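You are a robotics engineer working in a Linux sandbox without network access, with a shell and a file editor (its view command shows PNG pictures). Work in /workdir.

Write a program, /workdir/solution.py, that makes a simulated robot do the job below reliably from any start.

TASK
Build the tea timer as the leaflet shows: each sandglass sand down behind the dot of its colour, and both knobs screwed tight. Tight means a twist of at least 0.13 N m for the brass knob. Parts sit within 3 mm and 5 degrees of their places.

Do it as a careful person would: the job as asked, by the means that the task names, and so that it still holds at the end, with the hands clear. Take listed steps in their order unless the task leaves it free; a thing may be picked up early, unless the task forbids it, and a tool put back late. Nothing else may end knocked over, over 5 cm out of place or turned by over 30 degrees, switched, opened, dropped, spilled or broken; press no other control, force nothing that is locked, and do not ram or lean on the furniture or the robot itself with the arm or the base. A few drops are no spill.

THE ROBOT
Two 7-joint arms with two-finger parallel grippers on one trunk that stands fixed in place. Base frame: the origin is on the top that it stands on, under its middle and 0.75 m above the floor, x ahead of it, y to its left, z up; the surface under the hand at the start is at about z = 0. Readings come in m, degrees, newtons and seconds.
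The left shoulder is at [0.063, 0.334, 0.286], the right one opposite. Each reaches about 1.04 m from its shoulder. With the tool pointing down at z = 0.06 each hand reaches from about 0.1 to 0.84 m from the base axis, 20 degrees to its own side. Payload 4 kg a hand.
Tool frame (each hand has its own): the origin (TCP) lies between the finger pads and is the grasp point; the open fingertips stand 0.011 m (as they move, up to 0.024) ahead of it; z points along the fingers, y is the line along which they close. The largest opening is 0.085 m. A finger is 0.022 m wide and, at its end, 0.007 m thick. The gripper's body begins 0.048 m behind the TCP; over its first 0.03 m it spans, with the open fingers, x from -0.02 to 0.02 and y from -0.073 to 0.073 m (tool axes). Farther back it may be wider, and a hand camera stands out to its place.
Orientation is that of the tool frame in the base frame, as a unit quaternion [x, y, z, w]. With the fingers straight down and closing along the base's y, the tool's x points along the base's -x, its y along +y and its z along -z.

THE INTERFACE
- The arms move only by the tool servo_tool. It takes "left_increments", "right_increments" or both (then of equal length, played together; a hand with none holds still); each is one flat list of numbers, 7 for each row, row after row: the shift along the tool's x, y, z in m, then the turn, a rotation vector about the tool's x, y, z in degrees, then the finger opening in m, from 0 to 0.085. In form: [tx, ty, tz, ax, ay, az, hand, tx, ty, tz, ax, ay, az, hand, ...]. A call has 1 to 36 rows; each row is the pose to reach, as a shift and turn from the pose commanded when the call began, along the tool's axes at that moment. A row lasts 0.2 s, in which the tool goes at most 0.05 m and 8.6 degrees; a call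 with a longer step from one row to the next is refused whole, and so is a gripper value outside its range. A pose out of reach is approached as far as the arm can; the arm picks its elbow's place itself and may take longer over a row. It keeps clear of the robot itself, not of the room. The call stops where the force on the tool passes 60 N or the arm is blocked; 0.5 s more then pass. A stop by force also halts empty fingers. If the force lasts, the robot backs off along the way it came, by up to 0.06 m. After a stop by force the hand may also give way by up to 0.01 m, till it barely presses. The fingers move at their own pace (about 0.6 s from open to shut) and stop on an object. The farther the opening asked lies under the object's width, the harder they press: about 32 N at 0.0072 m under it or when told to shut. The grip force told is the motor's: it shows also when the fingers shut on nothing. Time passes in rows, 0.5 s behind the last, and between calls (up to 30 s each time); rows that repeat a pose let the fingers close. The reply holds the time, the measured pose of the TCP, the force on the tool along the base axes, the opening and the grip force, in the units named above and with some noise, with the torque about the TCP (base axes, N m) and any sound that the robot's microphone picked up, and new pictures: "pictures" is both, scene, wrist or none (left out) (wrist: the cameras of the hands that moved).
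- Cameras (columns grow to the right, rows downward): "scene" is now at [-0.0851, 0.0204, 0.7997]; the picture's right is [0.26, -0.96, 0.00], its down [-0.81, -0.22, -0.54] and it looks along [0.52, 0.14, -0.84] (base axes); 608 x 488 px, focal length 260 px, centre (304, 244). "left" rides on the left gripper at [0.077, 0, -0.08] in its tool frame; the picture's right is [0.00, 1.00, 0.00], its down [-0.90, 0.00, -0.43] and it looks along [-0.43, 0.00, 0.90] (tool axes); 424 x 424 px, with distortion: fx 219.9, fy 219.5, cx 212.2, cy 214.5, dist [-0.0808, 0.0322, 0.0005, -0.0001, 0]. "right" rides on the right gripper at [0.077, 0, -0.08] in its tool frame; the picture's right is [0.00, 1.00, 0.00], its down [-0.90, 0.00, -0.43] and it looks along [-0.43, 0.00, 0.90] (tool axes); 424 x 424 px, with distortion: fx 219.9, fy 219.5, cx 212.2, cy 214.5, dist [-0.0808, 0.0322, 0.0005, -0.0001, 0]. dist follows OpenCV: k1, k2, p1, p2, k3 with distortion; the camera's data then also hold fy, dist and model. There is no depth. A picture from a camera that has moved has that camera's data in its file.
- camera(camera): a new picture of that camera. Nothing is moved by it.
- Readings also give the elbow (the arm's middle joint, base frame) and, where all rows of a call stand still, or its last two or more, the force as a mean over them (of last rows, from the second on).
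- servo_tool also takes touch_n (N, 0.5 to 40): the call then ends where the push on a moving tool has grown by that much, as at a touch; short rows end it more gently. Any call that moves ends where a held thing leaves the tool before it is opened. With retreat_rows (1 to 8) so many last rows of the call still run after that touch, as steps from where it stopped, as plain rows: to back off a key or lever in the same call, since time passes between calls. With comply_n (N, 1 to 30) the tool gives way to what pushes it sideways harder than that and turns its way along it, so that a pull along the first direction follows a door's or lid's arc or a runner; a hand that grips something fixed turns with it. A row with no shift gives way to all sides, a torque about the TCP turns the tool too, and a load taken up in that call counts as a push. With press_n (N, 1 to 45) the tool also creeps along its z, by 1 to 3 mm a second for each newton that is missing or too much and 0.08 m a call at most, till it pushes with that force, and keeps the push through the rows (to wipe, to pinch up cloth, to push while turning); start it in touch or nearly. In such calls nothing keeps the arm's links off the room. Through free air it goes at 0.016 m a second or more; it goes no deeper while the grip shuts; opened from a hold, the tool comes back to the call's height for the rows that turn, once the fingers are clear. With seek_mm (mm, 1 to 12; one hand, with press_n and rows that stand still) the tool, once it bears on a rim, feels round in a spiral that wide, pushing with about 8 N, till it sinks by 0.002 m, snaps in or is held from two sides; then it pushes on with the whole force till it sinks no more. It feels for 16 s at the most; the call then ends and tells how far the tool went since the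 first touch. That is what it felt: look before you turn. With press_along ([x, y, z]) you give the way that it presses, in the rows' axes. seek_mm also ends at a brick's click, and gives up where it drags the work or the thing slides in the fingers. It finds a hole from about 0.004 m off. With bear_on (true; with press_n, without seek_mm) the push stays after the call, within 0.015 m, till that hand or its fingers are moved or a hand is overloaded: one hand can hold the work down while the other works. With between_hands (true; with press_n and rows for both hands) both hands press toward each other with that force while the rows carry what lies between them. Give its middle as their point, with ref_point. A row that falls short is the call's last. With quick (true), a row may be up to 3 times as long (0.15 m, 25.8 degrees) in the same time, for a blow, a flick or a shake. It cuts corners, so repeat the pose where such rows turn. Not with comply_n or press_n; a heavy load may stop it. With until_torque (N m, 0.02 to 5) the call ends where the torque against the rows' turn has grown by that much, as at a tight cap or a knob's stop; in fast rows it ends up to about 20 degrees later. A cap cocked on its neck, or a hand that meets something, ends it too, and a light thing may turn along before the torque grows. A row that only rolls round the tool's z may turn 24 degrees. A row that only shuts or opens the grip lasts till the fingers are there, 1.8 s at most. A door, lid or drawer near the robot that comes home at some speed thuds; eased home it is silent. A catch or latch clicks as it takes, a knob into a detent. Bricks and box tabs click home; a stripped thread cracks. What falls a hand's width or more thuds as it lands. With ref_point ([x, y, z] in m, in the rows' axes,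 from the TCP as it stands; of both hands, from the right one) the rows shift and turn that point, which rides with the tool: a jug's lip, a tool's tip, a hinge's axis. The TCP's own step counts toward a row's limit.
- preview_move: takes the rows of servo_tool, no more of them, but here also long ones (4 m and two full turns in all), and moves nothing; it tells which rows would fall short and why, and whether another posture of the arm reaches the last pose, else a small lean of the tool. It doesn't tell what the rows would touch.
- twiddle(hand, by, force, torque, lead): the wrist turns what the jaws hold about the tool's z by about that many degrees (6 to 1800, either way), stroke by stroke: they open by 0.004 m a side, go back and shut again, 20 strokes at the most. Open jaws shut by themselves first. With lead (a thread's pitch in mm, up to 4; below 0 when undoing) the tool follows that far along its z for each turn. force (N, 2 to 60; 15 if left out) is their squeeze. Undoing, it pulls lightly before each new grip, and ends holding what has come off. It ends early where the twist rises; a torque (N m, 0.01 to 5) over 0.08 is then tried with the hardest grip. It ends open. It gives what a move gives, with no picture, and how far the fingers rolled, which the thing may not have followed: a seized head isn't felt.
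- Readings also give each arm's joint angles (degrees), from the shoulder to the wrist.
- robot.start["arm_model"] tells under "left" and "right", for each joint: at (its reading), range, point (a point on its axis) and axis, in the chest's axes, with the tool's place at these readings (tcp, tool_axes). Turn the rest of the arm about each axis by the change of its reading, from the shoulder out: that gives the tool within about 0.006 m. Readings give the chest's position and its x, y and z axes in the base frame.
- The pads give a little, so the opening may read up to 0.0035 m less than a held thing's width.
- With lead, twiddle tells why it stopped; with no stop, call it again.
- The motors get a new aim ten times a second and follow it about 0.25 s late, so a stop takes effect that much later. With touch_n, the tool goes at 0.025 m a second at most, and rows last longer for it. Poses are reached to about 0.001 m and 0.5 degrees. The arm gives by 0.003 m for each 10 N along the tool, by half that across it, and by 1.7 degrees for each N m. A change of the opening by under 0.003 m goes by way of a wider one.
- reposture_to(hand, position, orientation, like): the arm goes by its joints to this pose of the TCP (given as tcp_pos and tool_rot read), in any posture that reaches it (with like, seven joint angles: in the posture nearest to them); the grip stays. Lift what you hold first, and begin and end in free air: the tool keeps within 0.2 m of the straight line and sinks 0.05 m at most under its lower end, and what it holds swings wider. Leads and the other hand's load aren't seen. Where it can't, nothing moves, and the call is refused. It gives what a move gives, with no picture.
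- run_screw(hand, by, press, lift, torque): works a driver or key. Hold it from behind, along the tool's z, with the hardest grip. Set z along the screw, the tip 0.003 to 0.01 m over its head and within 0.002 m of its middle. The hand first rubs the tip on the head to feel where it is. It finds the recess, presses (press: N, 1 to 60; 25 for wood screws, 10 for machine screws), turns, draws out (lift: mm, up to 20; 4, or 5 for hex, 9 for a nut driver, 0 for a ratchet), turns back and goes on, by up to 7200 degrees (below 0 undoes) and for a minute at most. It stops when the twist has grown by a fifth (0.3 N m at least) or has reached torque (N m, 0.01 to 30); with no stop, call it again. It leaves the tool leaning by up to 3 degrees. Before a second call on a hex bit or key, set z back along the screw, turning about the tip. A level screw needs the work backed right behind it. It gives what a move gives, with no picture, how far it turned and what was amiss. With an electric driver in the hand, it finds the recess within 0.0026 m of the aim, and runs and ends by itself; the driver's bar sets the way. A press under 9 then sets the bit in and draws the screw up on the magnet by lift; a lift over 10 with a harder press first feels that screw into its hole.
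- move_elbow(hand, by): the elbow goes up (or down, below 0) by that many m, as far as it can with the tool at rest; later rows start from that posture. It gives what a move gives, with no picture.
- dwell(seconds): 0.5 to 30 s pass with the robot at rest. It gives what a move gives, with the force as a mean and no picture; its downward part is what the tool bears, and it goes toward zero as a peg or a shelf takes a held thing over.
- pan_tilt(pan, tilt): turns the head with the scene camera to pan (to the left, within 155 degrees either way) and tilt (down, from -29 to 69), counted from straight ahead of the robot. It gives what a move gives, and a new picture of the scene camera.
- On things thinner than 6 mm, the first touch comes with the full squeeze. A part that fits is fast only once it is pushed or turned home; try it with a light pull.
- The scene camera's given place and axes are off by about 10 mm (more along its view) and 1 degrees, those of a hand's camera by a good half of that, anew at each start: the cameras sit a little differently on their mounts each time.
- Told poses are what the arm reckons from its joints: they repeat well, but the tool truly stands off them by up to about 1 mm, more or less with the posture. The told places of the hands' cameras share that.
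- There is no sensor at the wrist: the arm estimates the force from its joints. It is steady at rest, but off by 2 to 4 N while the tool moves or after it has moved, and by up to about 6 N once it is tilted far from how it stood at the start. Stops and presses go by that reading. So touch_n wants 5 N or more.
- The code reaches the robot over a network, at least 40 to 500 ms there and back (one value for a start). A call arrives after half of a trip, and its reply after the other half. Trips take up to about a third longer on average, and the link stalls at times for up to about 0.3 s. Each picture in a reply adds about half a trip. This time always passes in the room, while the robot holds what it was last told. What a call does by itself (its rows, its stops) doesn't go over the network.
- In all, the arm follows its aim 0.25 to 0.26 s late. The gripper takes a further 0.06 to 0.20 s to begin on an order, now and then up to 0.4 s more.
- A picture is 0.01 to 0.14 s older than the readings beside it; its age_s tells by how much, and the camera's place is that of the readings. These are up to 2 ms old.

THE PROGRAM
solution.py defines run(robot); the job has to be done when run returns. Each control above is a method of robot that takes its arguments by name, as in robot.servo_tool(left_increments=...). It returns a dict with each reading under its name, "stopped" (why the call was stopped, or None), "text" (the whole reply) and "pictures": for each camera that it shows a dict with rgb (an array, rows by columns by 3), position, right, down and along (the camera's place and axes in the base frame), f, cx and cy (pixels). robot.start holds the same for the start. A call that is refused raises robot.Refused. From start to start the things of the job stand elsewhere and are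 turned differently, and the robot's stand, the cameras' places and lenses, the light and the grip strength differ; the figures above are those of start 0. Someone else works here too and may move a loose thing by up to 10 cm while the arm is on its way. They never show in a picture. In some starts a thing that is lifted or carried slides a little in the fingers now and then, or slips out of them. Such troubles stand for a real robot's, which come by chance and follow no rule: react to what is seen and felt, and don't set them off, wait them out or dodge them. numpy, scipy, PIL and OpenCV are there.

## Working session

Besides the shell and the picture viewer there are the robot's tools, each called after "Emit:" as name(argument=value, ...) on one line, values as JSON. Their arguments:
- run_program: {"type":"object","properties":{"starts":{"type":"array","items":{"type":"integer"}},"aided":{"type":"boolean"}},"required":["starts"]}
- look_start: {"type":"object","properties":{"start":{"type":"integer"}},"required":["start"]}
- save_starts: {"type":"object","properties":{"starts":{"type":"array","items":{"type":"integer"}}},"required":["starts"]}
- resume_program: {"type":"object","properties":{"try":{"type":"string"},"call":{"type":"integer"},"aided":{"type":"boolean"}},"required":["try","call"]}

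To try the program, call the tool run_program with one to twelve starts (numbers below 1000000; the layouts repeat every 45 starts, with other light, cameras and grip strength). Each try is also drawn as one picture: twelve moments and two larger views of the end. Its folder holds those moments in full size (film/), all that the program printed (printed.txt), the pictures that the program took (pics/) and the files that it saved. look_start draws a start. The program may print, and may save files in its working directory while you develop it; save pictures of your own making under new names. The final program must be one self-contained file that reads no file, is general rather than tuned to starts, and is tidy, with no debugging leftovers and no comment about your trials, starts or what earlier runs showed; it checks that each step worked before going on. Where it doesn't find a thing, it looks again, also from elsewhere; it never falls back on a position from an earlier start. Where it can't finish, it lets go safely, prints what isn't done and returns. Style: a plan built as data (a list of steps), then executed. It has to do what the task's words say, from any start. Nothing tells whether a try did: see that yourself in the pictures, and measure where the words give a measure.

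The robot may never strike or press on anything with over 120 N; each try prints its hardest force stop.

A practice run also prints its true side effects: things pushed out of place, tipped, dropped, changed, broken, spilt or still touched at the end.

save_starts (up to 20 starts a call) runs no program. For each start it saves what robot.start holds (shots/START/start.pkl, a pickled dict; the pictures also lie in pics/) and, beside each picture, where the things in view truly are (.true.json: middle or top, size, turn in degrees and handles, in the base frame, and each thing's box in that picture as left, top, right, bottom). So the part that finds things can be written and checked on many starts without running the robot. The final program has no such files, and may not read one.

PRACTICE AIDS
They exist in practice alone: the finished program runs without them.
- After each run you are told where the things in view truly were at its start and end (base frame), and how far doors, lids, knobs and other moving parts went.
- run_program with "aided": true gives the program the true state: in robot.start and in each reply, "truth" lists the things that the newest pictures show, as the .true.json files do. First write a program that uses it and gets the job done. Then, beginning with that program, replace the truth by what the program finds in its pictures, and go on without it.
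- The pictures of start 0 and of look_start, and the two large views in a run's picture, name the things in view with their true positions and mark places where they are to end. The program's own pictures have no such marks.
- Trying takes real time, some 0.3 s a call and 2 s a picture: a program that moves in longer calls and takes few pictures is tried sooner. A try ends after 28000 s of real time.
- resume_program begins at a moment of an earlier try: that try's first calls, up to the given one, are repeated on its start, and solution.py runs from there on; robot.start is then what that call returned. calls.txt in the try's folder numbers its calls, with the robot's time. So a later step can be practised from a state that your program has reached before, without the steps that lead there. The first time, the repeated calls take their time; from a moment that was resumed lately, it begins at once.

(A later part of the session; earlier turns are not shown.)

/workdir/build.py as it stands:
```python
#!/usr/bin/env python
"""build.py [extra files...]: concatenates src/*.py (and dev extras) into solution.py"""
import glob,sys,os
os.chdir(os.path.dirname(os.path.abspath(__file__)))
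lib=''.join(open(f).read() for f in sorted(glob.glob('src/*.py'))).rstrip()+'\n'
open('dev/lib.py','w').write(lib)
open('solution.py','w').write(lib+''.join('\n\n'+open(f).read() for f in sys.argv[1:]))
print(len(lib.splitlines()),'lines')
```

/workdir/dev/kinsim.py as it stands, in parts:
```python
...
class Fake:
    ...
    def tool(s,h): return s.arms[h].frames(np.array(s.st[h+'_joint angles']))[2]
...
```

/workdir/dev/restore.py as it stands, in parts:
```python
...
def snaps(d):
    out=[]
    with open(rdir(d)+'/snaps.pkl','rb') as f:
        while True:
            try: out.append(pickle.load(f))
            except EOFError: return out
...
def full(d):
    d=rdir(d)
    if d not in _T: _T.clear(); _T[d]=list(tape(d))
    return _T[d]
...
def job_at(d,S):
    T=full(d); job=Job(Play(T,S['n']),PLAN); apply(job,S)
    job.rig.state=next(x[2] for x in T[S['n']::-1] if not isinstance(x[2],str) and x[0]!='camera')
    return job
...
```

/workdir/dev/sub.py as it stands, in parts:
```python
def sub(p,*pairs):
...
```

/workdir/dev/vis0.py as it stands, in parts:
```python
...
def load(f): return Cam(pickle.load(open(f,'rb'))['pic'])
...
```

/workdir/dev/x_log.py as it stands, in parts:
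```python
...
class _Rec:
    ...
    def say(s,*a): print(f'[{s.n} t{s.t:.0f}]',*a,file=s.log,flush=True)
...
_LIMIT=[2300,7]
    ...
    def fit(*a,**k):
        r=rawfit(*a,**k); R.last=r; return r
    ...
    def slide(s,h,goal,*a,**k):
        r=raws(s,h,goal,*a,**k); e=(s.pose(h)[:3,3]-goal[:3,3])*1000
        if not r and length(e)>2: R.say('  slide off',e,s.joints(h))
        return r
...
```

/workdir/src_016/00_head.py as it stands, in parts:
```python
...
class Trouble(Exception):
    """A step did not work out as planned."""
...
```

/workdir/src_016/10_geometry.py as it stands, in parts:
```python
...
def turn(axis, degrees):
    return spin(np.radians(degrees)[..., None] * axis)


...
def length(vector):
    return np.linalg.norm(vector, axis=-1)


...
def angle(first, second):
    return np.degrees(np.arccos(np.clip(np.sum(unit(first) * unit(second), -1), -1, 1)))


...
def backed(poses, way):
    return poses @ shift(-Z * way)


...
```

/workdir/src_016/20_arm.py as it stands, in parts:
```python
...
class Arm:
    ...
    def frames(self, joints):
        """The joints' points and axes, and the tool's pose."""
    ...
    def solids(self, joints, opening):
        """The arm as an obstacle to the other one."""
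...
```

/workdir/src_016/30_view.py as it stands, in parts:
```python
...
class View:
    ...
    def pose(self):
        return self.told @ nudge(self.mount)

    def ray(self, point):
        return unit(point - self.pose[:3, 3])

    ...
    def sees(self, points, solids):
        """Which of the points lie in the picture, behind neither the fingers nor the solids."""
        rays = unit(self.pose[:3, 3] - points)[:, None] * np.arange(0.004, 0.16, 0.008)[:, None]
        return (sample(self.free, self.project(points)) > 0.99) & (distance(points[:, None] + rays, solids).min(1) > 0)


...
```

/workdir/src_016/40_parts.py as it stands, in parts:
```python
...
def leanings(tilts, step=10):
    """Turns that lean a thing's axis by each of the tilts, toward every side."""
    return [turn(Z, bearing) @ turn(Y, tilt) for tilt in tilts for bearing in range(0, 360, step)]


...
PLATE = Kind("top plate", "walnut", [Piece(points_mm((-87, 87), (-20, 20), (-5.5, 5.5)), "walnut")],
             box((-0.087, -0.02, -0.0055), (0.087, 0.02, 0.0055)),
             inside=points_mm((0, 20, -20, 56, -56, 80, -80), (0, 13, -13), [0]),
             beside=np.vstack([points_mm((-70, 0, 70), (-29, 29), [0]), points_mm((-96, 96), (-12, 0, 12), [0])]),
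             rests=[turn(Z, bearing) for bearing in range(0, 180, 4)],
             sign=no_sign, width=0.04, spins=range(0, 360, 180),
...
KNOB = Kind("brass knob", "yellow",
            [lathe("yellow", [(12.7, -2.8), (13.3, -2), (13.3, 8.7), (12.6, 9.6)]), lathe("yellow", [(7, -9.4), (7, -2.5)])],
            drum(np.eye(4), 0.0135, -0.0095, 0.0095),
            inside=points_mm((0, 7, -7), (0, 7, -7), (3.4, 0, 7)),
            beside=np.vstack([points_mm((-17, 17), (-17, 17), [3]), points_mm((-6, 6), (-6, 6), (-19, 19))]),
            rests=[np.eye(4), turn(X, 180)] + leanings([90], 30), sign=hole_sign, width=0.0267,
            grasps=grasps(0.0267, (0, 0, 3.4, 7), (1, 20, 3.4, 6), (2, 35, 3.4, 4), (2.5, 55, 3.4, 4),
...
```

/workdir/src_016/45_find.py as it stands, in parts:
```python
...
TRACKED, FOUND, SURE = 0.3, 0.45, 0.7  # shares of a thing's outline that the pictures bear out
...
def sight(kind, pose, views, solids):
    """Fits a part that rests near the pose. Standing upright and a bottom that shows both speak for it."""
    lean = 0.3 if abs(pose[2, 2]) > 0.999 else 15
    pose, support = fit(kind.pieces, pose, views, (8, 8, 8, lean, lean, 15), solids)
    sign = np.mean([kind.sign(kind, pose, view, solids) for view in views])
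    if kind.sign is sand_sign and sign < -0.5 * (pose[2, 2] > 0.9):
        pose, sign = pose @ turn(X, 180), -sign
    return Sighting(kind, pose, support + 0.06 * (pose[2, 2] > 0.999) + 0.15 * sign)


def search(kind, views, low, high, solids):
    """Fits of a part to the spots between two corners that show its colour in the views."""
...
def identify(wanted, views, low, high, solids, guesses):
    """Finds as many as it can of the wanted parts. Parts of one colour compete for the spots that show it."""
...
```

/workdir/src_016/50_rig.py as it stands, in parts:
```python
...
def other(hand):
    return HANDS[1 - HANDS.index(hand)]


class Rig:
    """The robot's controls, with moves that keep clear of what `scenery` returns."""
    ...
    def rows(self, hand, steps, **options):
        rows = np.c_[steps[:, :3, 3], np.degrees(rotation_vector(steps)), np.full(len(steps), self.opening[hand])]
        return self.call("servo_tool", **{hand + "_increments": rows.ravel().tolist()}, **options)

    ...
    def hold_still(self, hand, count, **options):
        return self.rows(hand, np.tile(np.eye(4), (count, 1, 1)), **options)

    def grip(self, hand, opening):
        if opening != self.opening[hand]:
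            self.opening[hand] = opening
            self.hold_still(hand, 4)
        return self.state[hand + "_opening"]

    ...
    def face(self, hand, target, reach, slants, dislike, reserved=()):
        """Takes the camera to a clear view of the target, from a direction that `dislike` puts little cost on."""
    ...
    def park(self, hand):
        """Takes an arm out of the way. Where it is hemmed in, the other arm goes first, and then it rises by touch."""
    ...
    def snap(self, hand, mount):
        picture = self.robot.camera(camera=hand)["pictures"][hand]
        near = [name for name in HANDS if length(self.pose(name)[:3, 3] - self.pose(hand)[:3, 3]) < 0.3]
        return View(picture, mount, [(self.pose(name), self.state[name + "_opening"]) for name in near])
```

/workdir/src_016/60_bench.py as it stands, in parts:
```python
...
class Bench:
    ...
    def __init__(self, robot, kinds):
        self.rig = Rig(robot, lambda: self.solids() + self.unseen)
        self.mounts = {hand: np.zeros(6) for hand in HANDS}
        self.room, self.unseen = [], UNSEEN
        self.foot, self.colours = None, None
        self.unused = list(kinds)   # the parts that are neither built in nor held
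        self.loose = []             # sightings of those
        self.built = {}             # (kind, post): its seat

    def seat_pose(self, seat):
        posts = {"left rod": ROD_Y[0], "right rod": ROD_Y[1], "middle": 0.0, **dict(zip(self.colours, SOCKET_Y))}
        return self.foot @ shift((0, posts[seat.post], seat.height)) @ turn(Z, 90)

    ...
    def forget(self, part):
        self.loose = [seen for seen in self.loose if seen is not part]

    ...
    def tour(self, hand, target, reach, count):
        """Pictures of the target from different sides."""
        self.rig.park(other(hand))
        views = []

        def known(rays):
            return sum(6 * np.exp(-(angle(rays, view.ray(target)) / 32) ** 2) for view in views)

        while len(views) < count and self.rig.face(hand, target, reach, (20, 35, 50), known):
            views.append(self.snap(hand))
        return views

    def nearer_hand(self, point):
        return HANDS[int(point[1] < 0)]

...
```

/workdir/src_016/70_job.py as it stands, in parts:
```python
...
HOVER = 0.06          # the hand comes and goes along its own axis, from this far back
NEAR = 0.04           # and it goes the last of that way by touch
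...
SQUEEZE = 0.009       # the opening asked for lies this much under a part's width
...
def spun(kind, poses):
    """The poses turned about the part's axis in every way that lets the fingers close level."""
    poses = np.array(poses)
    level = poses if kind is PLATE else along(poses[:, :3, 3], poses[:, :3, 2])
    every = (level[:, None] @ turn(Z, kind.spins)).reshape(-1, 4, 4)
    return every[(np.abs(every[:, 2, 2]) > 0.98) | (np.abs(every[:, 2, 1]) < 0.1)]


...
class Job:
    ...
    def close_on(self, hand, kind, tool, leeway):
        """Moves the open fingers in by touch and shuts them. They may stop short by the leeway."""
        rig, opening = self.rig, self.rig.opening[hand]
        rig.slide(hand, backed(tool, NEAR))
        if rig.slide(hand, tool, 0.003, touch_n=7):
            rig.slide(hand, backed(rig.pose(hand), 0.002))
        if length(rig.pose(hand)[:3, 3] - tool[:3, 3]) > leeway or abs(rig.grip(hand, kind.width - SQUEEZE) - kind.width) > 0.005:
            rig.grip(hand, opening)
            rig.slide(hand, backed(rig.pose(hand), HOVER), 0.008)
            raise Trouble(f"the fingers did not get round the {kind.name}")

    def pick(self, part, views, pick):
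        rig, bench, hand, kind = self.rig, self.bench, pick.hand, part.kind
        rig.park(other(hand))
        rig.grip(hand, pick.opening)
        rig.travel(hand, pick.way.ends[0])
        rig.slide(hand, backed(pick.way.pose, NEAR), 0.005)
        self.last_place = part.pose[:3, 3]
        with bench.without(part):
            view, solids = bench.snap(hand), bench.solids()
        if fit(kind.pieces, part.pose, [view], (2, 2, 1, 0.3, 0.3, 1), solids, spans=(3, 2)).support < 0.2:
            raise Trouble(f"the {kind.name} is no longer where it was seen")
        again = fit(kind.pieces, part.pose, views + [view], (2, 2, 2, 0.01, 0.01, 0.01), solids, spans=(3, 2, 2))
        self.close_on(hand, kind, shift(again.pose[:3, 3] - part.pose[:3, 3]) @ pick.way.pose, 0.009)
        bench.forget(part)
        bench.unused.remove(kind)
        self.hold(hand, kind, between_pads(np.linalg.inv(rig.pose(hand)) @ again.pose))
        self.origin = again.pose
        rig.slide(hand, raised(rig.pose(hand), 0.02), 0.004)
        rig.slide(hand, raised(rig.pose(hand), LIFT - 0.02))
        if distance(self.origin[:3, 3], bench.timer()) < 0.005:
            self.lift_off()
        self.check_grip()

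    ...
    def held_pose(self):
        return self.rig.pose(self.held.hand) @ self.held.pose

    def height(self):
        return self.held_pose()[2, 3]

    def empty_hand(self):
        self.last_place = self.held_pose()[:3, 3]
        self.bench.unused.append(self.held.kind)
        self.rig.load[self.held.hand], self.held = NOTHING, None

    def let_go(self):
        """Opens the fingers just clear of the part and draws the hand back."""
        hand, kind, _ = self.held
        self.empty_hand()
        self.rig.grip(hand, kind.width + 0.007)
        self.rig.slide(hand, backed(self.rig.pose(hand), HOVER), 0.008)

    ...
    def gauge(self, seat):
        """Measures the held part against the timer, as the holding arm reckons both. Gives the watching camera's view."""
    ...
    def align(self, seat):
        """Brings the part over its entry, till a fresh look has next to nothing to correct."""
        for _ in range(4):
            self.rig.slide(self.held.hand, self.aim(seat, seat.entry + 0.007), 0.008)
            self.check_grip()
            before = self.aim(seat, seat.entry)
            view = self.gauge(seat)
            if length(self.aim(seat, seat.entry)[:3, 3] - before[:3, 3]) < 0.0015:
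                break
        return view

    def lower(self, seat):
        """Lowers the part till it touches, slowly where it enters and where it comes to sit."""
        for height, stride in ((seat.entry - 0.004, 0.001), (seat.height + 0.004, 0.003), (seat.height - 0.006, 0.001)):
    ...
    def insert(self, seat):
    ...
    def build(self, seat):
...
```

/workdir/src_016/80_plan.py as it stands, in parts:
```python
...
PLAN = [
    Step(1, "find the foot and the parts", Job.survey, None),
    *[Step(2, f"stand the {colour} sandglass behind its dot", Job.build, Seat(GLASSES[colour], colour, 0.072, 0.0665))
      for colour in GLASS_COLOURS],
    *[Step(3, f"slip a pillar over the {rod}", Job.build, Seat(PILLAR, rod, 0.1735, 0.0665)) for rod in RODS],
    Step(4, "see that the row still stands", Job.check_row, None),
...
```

View /workdir/v/a.png

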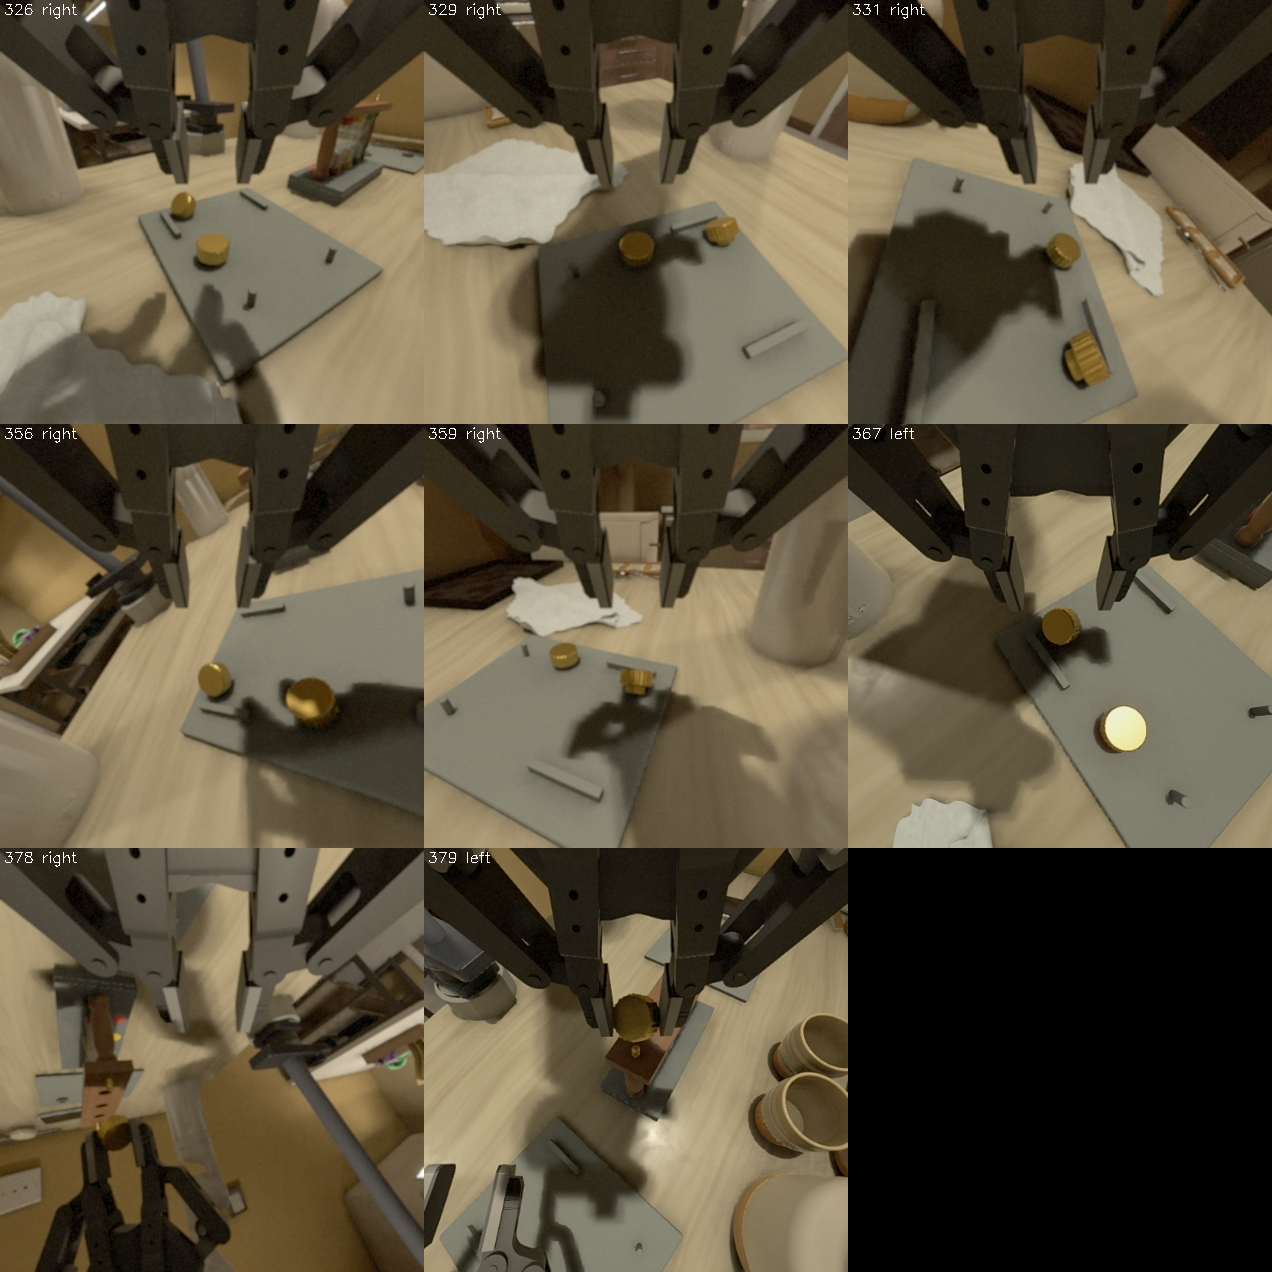

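```bash
cd /workdir/dev && python - <<'EOF'
from sub import sub
sub('src/40_parts.py',("rests=[np.eye(4), turn(X, 180)] + leanings([90], 30)","rests=[np.eye(4), turn(X, 180)] + leanings((44, 90), 30)"))
EOF
cat > t45.py <<'EOF'
"""t45.py dirs : replays the reviews that look for knobs; prints those whose knob is off in tilt or place"""
from restore import *
import time
def views_before(d,n,count=3):
    T=full(d); S=[s for s in snaps(d) if s['n']<=n][-1]; out=[]
    for m in range(n,0,-1):
        if T[m][0]=='camera':
            job=job_at(d,dict(S,n=m-1)); out.insert(0,(m,job.bench.snap(T[m][1]['camera'])))
            if len(out)==count: return out
if __name__=='__main__':
  for d in sys.argv[1:]:
    res=[]
    for S in snaps(d):
        if S['name']!='review' or 'brass knob' not in S['unused']: continue
        vs=views_before(d,S['n']); job=job_at(d,S); b=job.bench
        truth=[]
        for m,v in vs[::-1]:
            for t in full(d)[m][2].get('truth') or []:
                if t['name']=='brass knob' and t['centre'][2]<0.1 and all(length(np.array(t['centre'])-u['centre'])>0.01 for u in truth): truth.append(t)
        known=[p for p in b.loose if p.kind is KNOB]; b.loose=[p for p in b.loose if p.kind is not KNOB]
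        for t in truth:
            c=np.array(t['centre'])
            if sum(v.sees(c[None]+0.012*Z,[])[0] and length(v.pose[:3,3]-c)<0.33 for m,v in vs)<3: continue
            f=identify([KNOB],[v for m,v in vs],np.r_[c[:2]-0.022,0],np.r_[c[:2]+0.022,0.13],b.solids()[1:],[])
            res.append(f"{S['n']}:none/{t['tilt']}" if not f else '.' if abs(angle(f[0].pose[:3,2],Z)-t['tilt'])<8 and t['tilt']<5 and length(f[0].pose[:3,3]-c)<0.004 else f"{S['n']}:{f[0].merit:.2f},{angle(f[0].pose[:3,2],Z):.0f}/{t['tilt']},{length(f[0].pose[:3,3]-c)*1000:.1f}")
    print(d.split('/')[-1],' '.join(res),flush=True)
EOF
cd .. && python build.py dev/x_log.py && cd dev && export OMP_NUM_THREADS=1 && time python t45.py ../runs/016_start935 ../runs/014_start157 ../runs/015_start481
```

```text
1656 lines
016_start935 . . . . . . . 331:0.84,43/44,1.8 . 359:0.81,47/44,1.9 . .
014_start157 201:0.55,0/0,4.5 242:0.83,0/6,4.0 . 282:0.75,0/6,3.7 . 393:0.82,0/6,1.0
015_start481 171:0.54,30/90,6.1 . . 257:0.80,94/90,1.1 . 310:0.72,89/90,1.5 331:0.92,89/90,1.1 341:0.93,90/90,1.4 .
real	0m28.455s
user	0m27.286s
sys	0m0.512s
```

```bash
cd /workdir/dev && export OMP_NUM_THREADS=1 OPENBLAS_NUM_THREADS=1 && ls -d ../runs/01[456]_start* | xargs -P2 -n3 python t45.py 2>&1 | sed 's/ \././g; s/_start/ /' | cut -c1-200
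```

```text
014 109.....
014 201.. 182:0.82,0/90,6.1. 222:0.89,88/90,0.9. 305:0.80,90/90,1.8 343:0.82,88/90,1.0
014 157 201:0.55,0/0,4.5 242:0.83,0/6,4.0. 282:0.75,0/6,3.7. 393:0.82,0/6,1.0
014 17..
014 256 172:0.78,88/90,0.8. 256:0.78,94/90,1.3 299:0.84,90/90,1.0...
014 307..
014 331... 261:0.68,39/0,2.5. 391:0.90,0/0,4.7
014 458......
014 535 
014 385......
014 406......
014 74.........
015 474.......
015 453.......
015 476.. 209:0.85,85/90,1.0 250:0.80,87/90,0.9. 342:0.86,85/90,0.4
015 467......
015 481 171:0.54,30/90,6.1.. 257:0.80,94/90,1.1. 310:0.72,89/90,1.5 331:0.92,89/90,1.1 341:0.93,90/90,1.4.
015 470........
015 490.....
015 483. 191:0.83,0/0,4.2. 236:0.76,0/0,4.4. 326:0.85,0/0,4.0....
015 491 174:0.68,91/90,0.6.. 258:0.74,83/90,1.5 300:0.85,91/90,0.9... 383:none/0..
015 487......
015 494.....
015 489.........
016 900... 239:0.84,0/0,4.1.......
016 909.........
016 905........
016 915..........
016 907........
016 919....
016 917..........
016 923.........
016 930......
016 935....... 331:0.84,43/44,1.8. 359:0.81,47/44,1.9..
016 938........
016 942........
```

```bash
cd /workdir && for s in 900 917; do echo "== $s"; grep -E -A3 "RAISE (pick|bring|hand_over)" runs/016_start$s/log.txt | grep -v "^--" | cut -c1-150; done; echo; grep -hE "seated [a-z]{3} False" runs/016_start*/log.txt | cut -c1-120; python - <<'EOF'
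import glob,re,collections
d=collections.defaultdict(list)
for f in glob.glob('runs/016_start*/log.txt'):
    for l in open(f):
        m=re.search(r'seated (\w+) True ([\d.]+)',l)
        if m: d[m[1]].append(float(m[2]))
for k,v in d.items(): print(k,len(v),sorted(v)[:4])
EOF
```

```text
== 900
[409 t915] RAISE bring the left arm was stopped: stopped (left hand): the held thing left the tool; the commanded pose is now the measured one
[415 t927] MOVED brass knob 28 [0.274, -0.121, 0.018] 0
[420 t940] review 3 brass knob 0.93 err[ 2.6  0.9 -1.8] tilt 0/0
[429 t962] review 3 brass knob 0.83 err[ 2.  -0.1 -2.8] tilt 0/0
== 917
[69 t167] RAISE pick the green sandglass slipped out of the fingers
[80 t189] review 3 green sandglass 0.84 err[-0.1 -0.2 -0.5] tilt 66/67
[88 t210] review 3 green sandglass 0.88 err[-0.4 -0.3  0.3] tilt 67/67
[88 t210] choose green sandglass [259.6  12.7  27.3] right 7.1 lean 72 open 42
[232 t476] RAISE bring the left arm was stopped: stopped (left hand): the held thing left the tool; the commanded pose is now the measured one
[238 t489] MOVED turned pillar 22 [0.293, -0.257, 0.05] 0
[242 t496] seated gre True 0.88 [ 0.1 -0.3 -1. ] err[-0.   0.1 -0.7] tilt 0/0 foot [245.7 -99.7] -0.2 s0.83
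[242 t496] seated yel True 0.67 [ 0.3 -0.7 -1.2] err[ 1.2 -0.3 -0.9] tilt 1/0 foot [245.8 -99.6] -0.2 s0.88

[158 t344] seated red False 0.66 [ 0.1 -1.  -3.1] err[-0.8 -2.  -2.8] tilt 1/0 foot [295.1  -1.1] 0.2 s0.71
[414 t966] seated bra False 0.0 [ 0.1 -0.  -0.1] err[-14.8 205.  116.7] tilt 0/0 foot [288.2  42.6] 6.3 s0.77
[423 t987] seated bra False 0.01 [-0.9  0.8 -1.2] err[-15.7 206.4 115.6] tilt 0/0 foot [288.1  43.2] 6.4 s0.75
gre 25 [0.67, 0.69, 0.72, 0.72]
yel 25 [0.54, 0.61, 0.63, 0.63]
red 25 [0.54, 0.55, 0.59, 0.63]
pil 48 [0.5, 0.56, 0.57, 0.57]
top 12 [0.74, 0.79, 0.8, 0.81]
bra 45 [0.64, 0.67, 0.69, 0.7]
```

```bash
cd /workdir && python - <<'EOF'
import glob,re,collections,numpy as np
d=collections.defaultdict(list)
for f in glob.glob('runs/01[56]_start*/log.txt'):
    L=open(f).read().split('\n'); k=None; last=None
    for i,l in enumerate(L):
        m=re.search(r'choose (.*?) \[',l)
        if m: k=m[1].split()[-1]
        m=re.search(r'gauge .* off \[(.*?)\]',l)
        if m: last=np.array(m[1].split(),float)
        if 'let go' in l and 'seated' in L[i+1]: d[k].append((round(float(np.hypot(*last[:2])),1),float(last[2])))
for k,v in d.items(): print(k,len(v),sorted(v)[-4:])
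EOF
```

```text
sandglass 72 [(1.1, -0.2), (1.2, -0.2), (1.2, 1.8), (1.5, 1.9)]
pillar 48 [(1.4, 0.1), (1.4, 0.7), (1.5, 1.6), (1.6, 1.4)]
plate 24 [(1.5, 0.6), (1.9, 0.3), (2.1, 0.6), (2.2, -0.8)]
knob 48 [(1.5, -1.5), (1.7, -0.9), (2.1, 2.0), (8.9, 1.0)]
```

```bash
cd /workdir/dev && python - <<'EOF'
from sub import sub
sub('src/70_job.py',
("np.abs(every[:, 2, 2]) > 0.98","np.abs(every[:, 2, 2]) > 0.9"),
(('        """Moves the open fingers in by touch and shuts them.','    def pick(self'),'''        """Moves the open fingers in by touch and shuts them. They may stop short by the leeway, but not grip askew."""
        rig, opening = self.rig, self.rig.opening[hand]
        rig.slide(hand, backed(tool, NEAR))
        if rig.slide(hand, tool, 0.003, touch_n=7):
            rig.slide(hand, backed(rig.pose(hand), 0.002))
        arrived = length(rig.pose(hand)[:3, 3] - tool[:3, 3]) < leeway
        if not (arrived and -0.005 < rig.grip(hand, kind.width - SQUEEZE) - kind.width < 0.0015):
            rig.grip(hand, opening)
            rig.slide(hand, backed(rig.pose(hand), HOVER), 0.008)
            raise Trouble(f"the fingers did not get round the {kind.name}")

'''),
('''            self.empty_hand()
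            raise Trouble(f"the {kind.name} slipped''','''            self.empty_hand()
            self.rig.grip(hand, kind.width)
            raise Trouble(f"the {kind.name} slipped'''),
('''            self.gauge(seat)
            if self.height() < seat.height + 0.0022:
                return
''','''            self.gauge(seat)
            off = self.held_pose()[:3, 3] - self.bench.seat_pose(seat)[:3, 3]
            if length(off[:2]) > 0.004 and self.height() < seat.entry - 0.004:
                break
            if off[2] < 0.0022:
                return
'''))
sub('src/60_bench.py',
('''        self.built = {}             # (kind, post): its seat
''','''        self.built = {}             # (kind, post): its seat
        self.looks = []             # the target and the direction of each picture taken on a tour
'''),
(('        """Pictures of the target from different sides."""','    def nearer_hand'),'''        """Pictures of the target from different sides, and from other ones than before where that is easy."""
        self.rig.park(other(hand))
        views, earlier = [], [ray for point, ray in self.looks if length(point - target) < 0.015]

        def known(rays):
            return (sum(6 * np.exp(-(angle(rays, view.ray(target)) / 32) ** 2) for view in views)
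                    + sum(np.exp(-(angle(rays, ray) / 20) ** 2) for ray in earlier))

        while len(views) < count and self.rig.face(hand, target, reach, (20, 35, 50), known):
            views.append(self.snap(hand))
        self.looks += [(target, view.ray(target)) for view in views]
        return views

'''))
sub('src/45_find.py',
('''    sign = np.mean([kind.sign''','''    if kind is PLATE and 0.15 < support < SURE:  # it may lie aslant
        pose, support = fit(kind.pieces, pose, views, (8, 8, 8, 8, 8, 15), solids, spans=(10, 8, 6, 4, 3, 2, 2))
    sign = np.mean([kind.sign'''))
EOF
cat > x_drop.py <<'EOF'
# practice only: lets each part go once, at a random moment after it was picked, and skips the screwing
_LIMIT[:]=[3200,22]
PLAN[:]=[s for s in PLAN if s.action is not Job.tighten]
_rng=np.random.default_rng(int(time.time()*1000)%100000+__import__('os').getpid()); _D=dict(budget=None,count=Counter())
_pick=Job.pick
def _p(s,*a):
    _pick(s,*a); k=s.held.kind; _D['count'][k]+=1
    _D['budget']=_rng.choice([0,_rng.uniform(3,30),_rng.uniform(3,30),_rng.uniform(30,110)]) if _D['count'][k]==1 and _rng.random()<0.85 or k is KNOB and _D['count'][k]==3 else None
Job.pick=_p
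_sw=Rig._swing
def _s(s,hand,start,end):
    if _D['budget'] is None or not len(s.load[hand]): return _sw(s,hand,start,end)
    way=np.abs(end-start).max()
    if way<=_D['budget']:
        b=_D['budget']; _D['budget']=None; r=_sw(s,hand,start,end); _D['budget']=b-way; return r
    f=_D['budget']/way; _D['budget']=None; mid=start+f*(end-start); _sw(s,hand,start,mid)
    more=np.linspace(mid,mid+(end-start)*min(1-f,10/way),5)[1:]; T=s.arms[hand].frames(more)[2]
    steps=np.linalg.inv(s.arms[hand].frames(mid)[2])@T if f else np.tile(np.eye(4),(4,1,1))
    o=s.opening[hand]; s.opening[hand]=R.job.held.kind.width+0.005; R.say('DROP',R.job.held.kind.name,R.job.held_pose()[:3,3]*1000)
    s.rows(hand,steps); s.hold_still(hand,2); s.grip(hand,o); raise Trouble('dropped')
Rig._swing=_s
_ins=Job.gauge
def _g(s,*a): _D['budget']=None; return _ins(s,*a)
Job.gauge=_g
print=(lambda raw:lambda *a,**k:None if str(a[0]).endswith('dropped.') else raw(*a,**k))(print)
EOF
cd .. && python build.py dev/x_log.py dev/x_drop.py && cd dev && W=250 ./ks.sh 17 19 26 2 && OMP_NUM_THREADS=1 python - <<'EOF'
from t45 import *
for d in ('../runs/016_start917','../runs/016_start900','../runs/016_start942'):
    for S in snaps(d):
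        if S['name']=='review' and 'top plate' in S['unused'] and any(x[0]=='top plate' for x in S['loose']):
            vs=[v for m,v in views_before(d,S['n'])]; b=job_at(d,S).bench; p=next(x for x in b.loose if x.kind is PLATE); b.forget(p)
            r=sight(PLATE,p.pose,vs,b.solids()); print(f'{r.merit:.2f}/{angle(r.pose[:3,2],Z):.0f}/{length(r.pose[:3,3]-p.pose[:3,3])*1000:.0f}',end=' ')
    print()
EOF
```

```text
1666 lines
17  | gr l35:4.3 w25/45/60 | ye l20:1.1 w25/45/45 | re r20:1.5 w30/45/35 | pi l0:0.5 w25/58/40 | pi l20:1.8 w25/70/60 | to r45:7.2 N w32/67/40 | br l0:0.5 w25/58/50 | br l20:1.6 w21/70/40 || 293c 725s 28cpu
19  [T1 no hand can take the green sandglass as it lies.] [T2 no hand can take the green sandglass as it lies.] | ye r0:0.5 w25/70/30 | re r90:6.4 PASS 0.6+0.4 w30/45/15 | gr r90:6.3 PASS 0.7+0.4 w30/45/5 | pi l0:1.0 w25/58/40 | pi l0:0.5 w25/70/60 |
2  | gr r0:0.4 w21/70/55 | ye r0:0.4 w25/58/10 | re r0:0.6 w25/58/25 | pi l0:1.0 w25/58/40 | pi l0:0.5 w25/70/60 | to l0:0.9 w26/54/40 | br l0:0.6 w21/70/50 | br l0:0.6 w21/70/50 || 276c 679s 22cpu
26  | gr l35:2.9 w25/45/45 | ye r0:0.5 w25/58/10 | re r0:0.6 w25/58/55 | pi l0:1.0 w25/58/40 | pi l0:0.5 w25/70/60 | to l0:0.9 w26/54/40 | br l0:0.7 w21/70/50 | br l72:4.0 w21/58/30 || 275c 692s 23cpu
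0.78/0/3 0.65/5/7 0.59/1/3 0.45/1/2 0.06/0/0 1.00/0/0 0.91/0/1 0.88/0/1 
0.57/4/7 0.67/2/2 0.44/1/3 0.90/0/1 0.94/0/2 
0.66/2/3 0.18/8/7 0.79/0/2 0.99/0/2 0.90/0/0 
```

```bash
cd /workdir && cp -r src src_017
```

```text
(no output)
```

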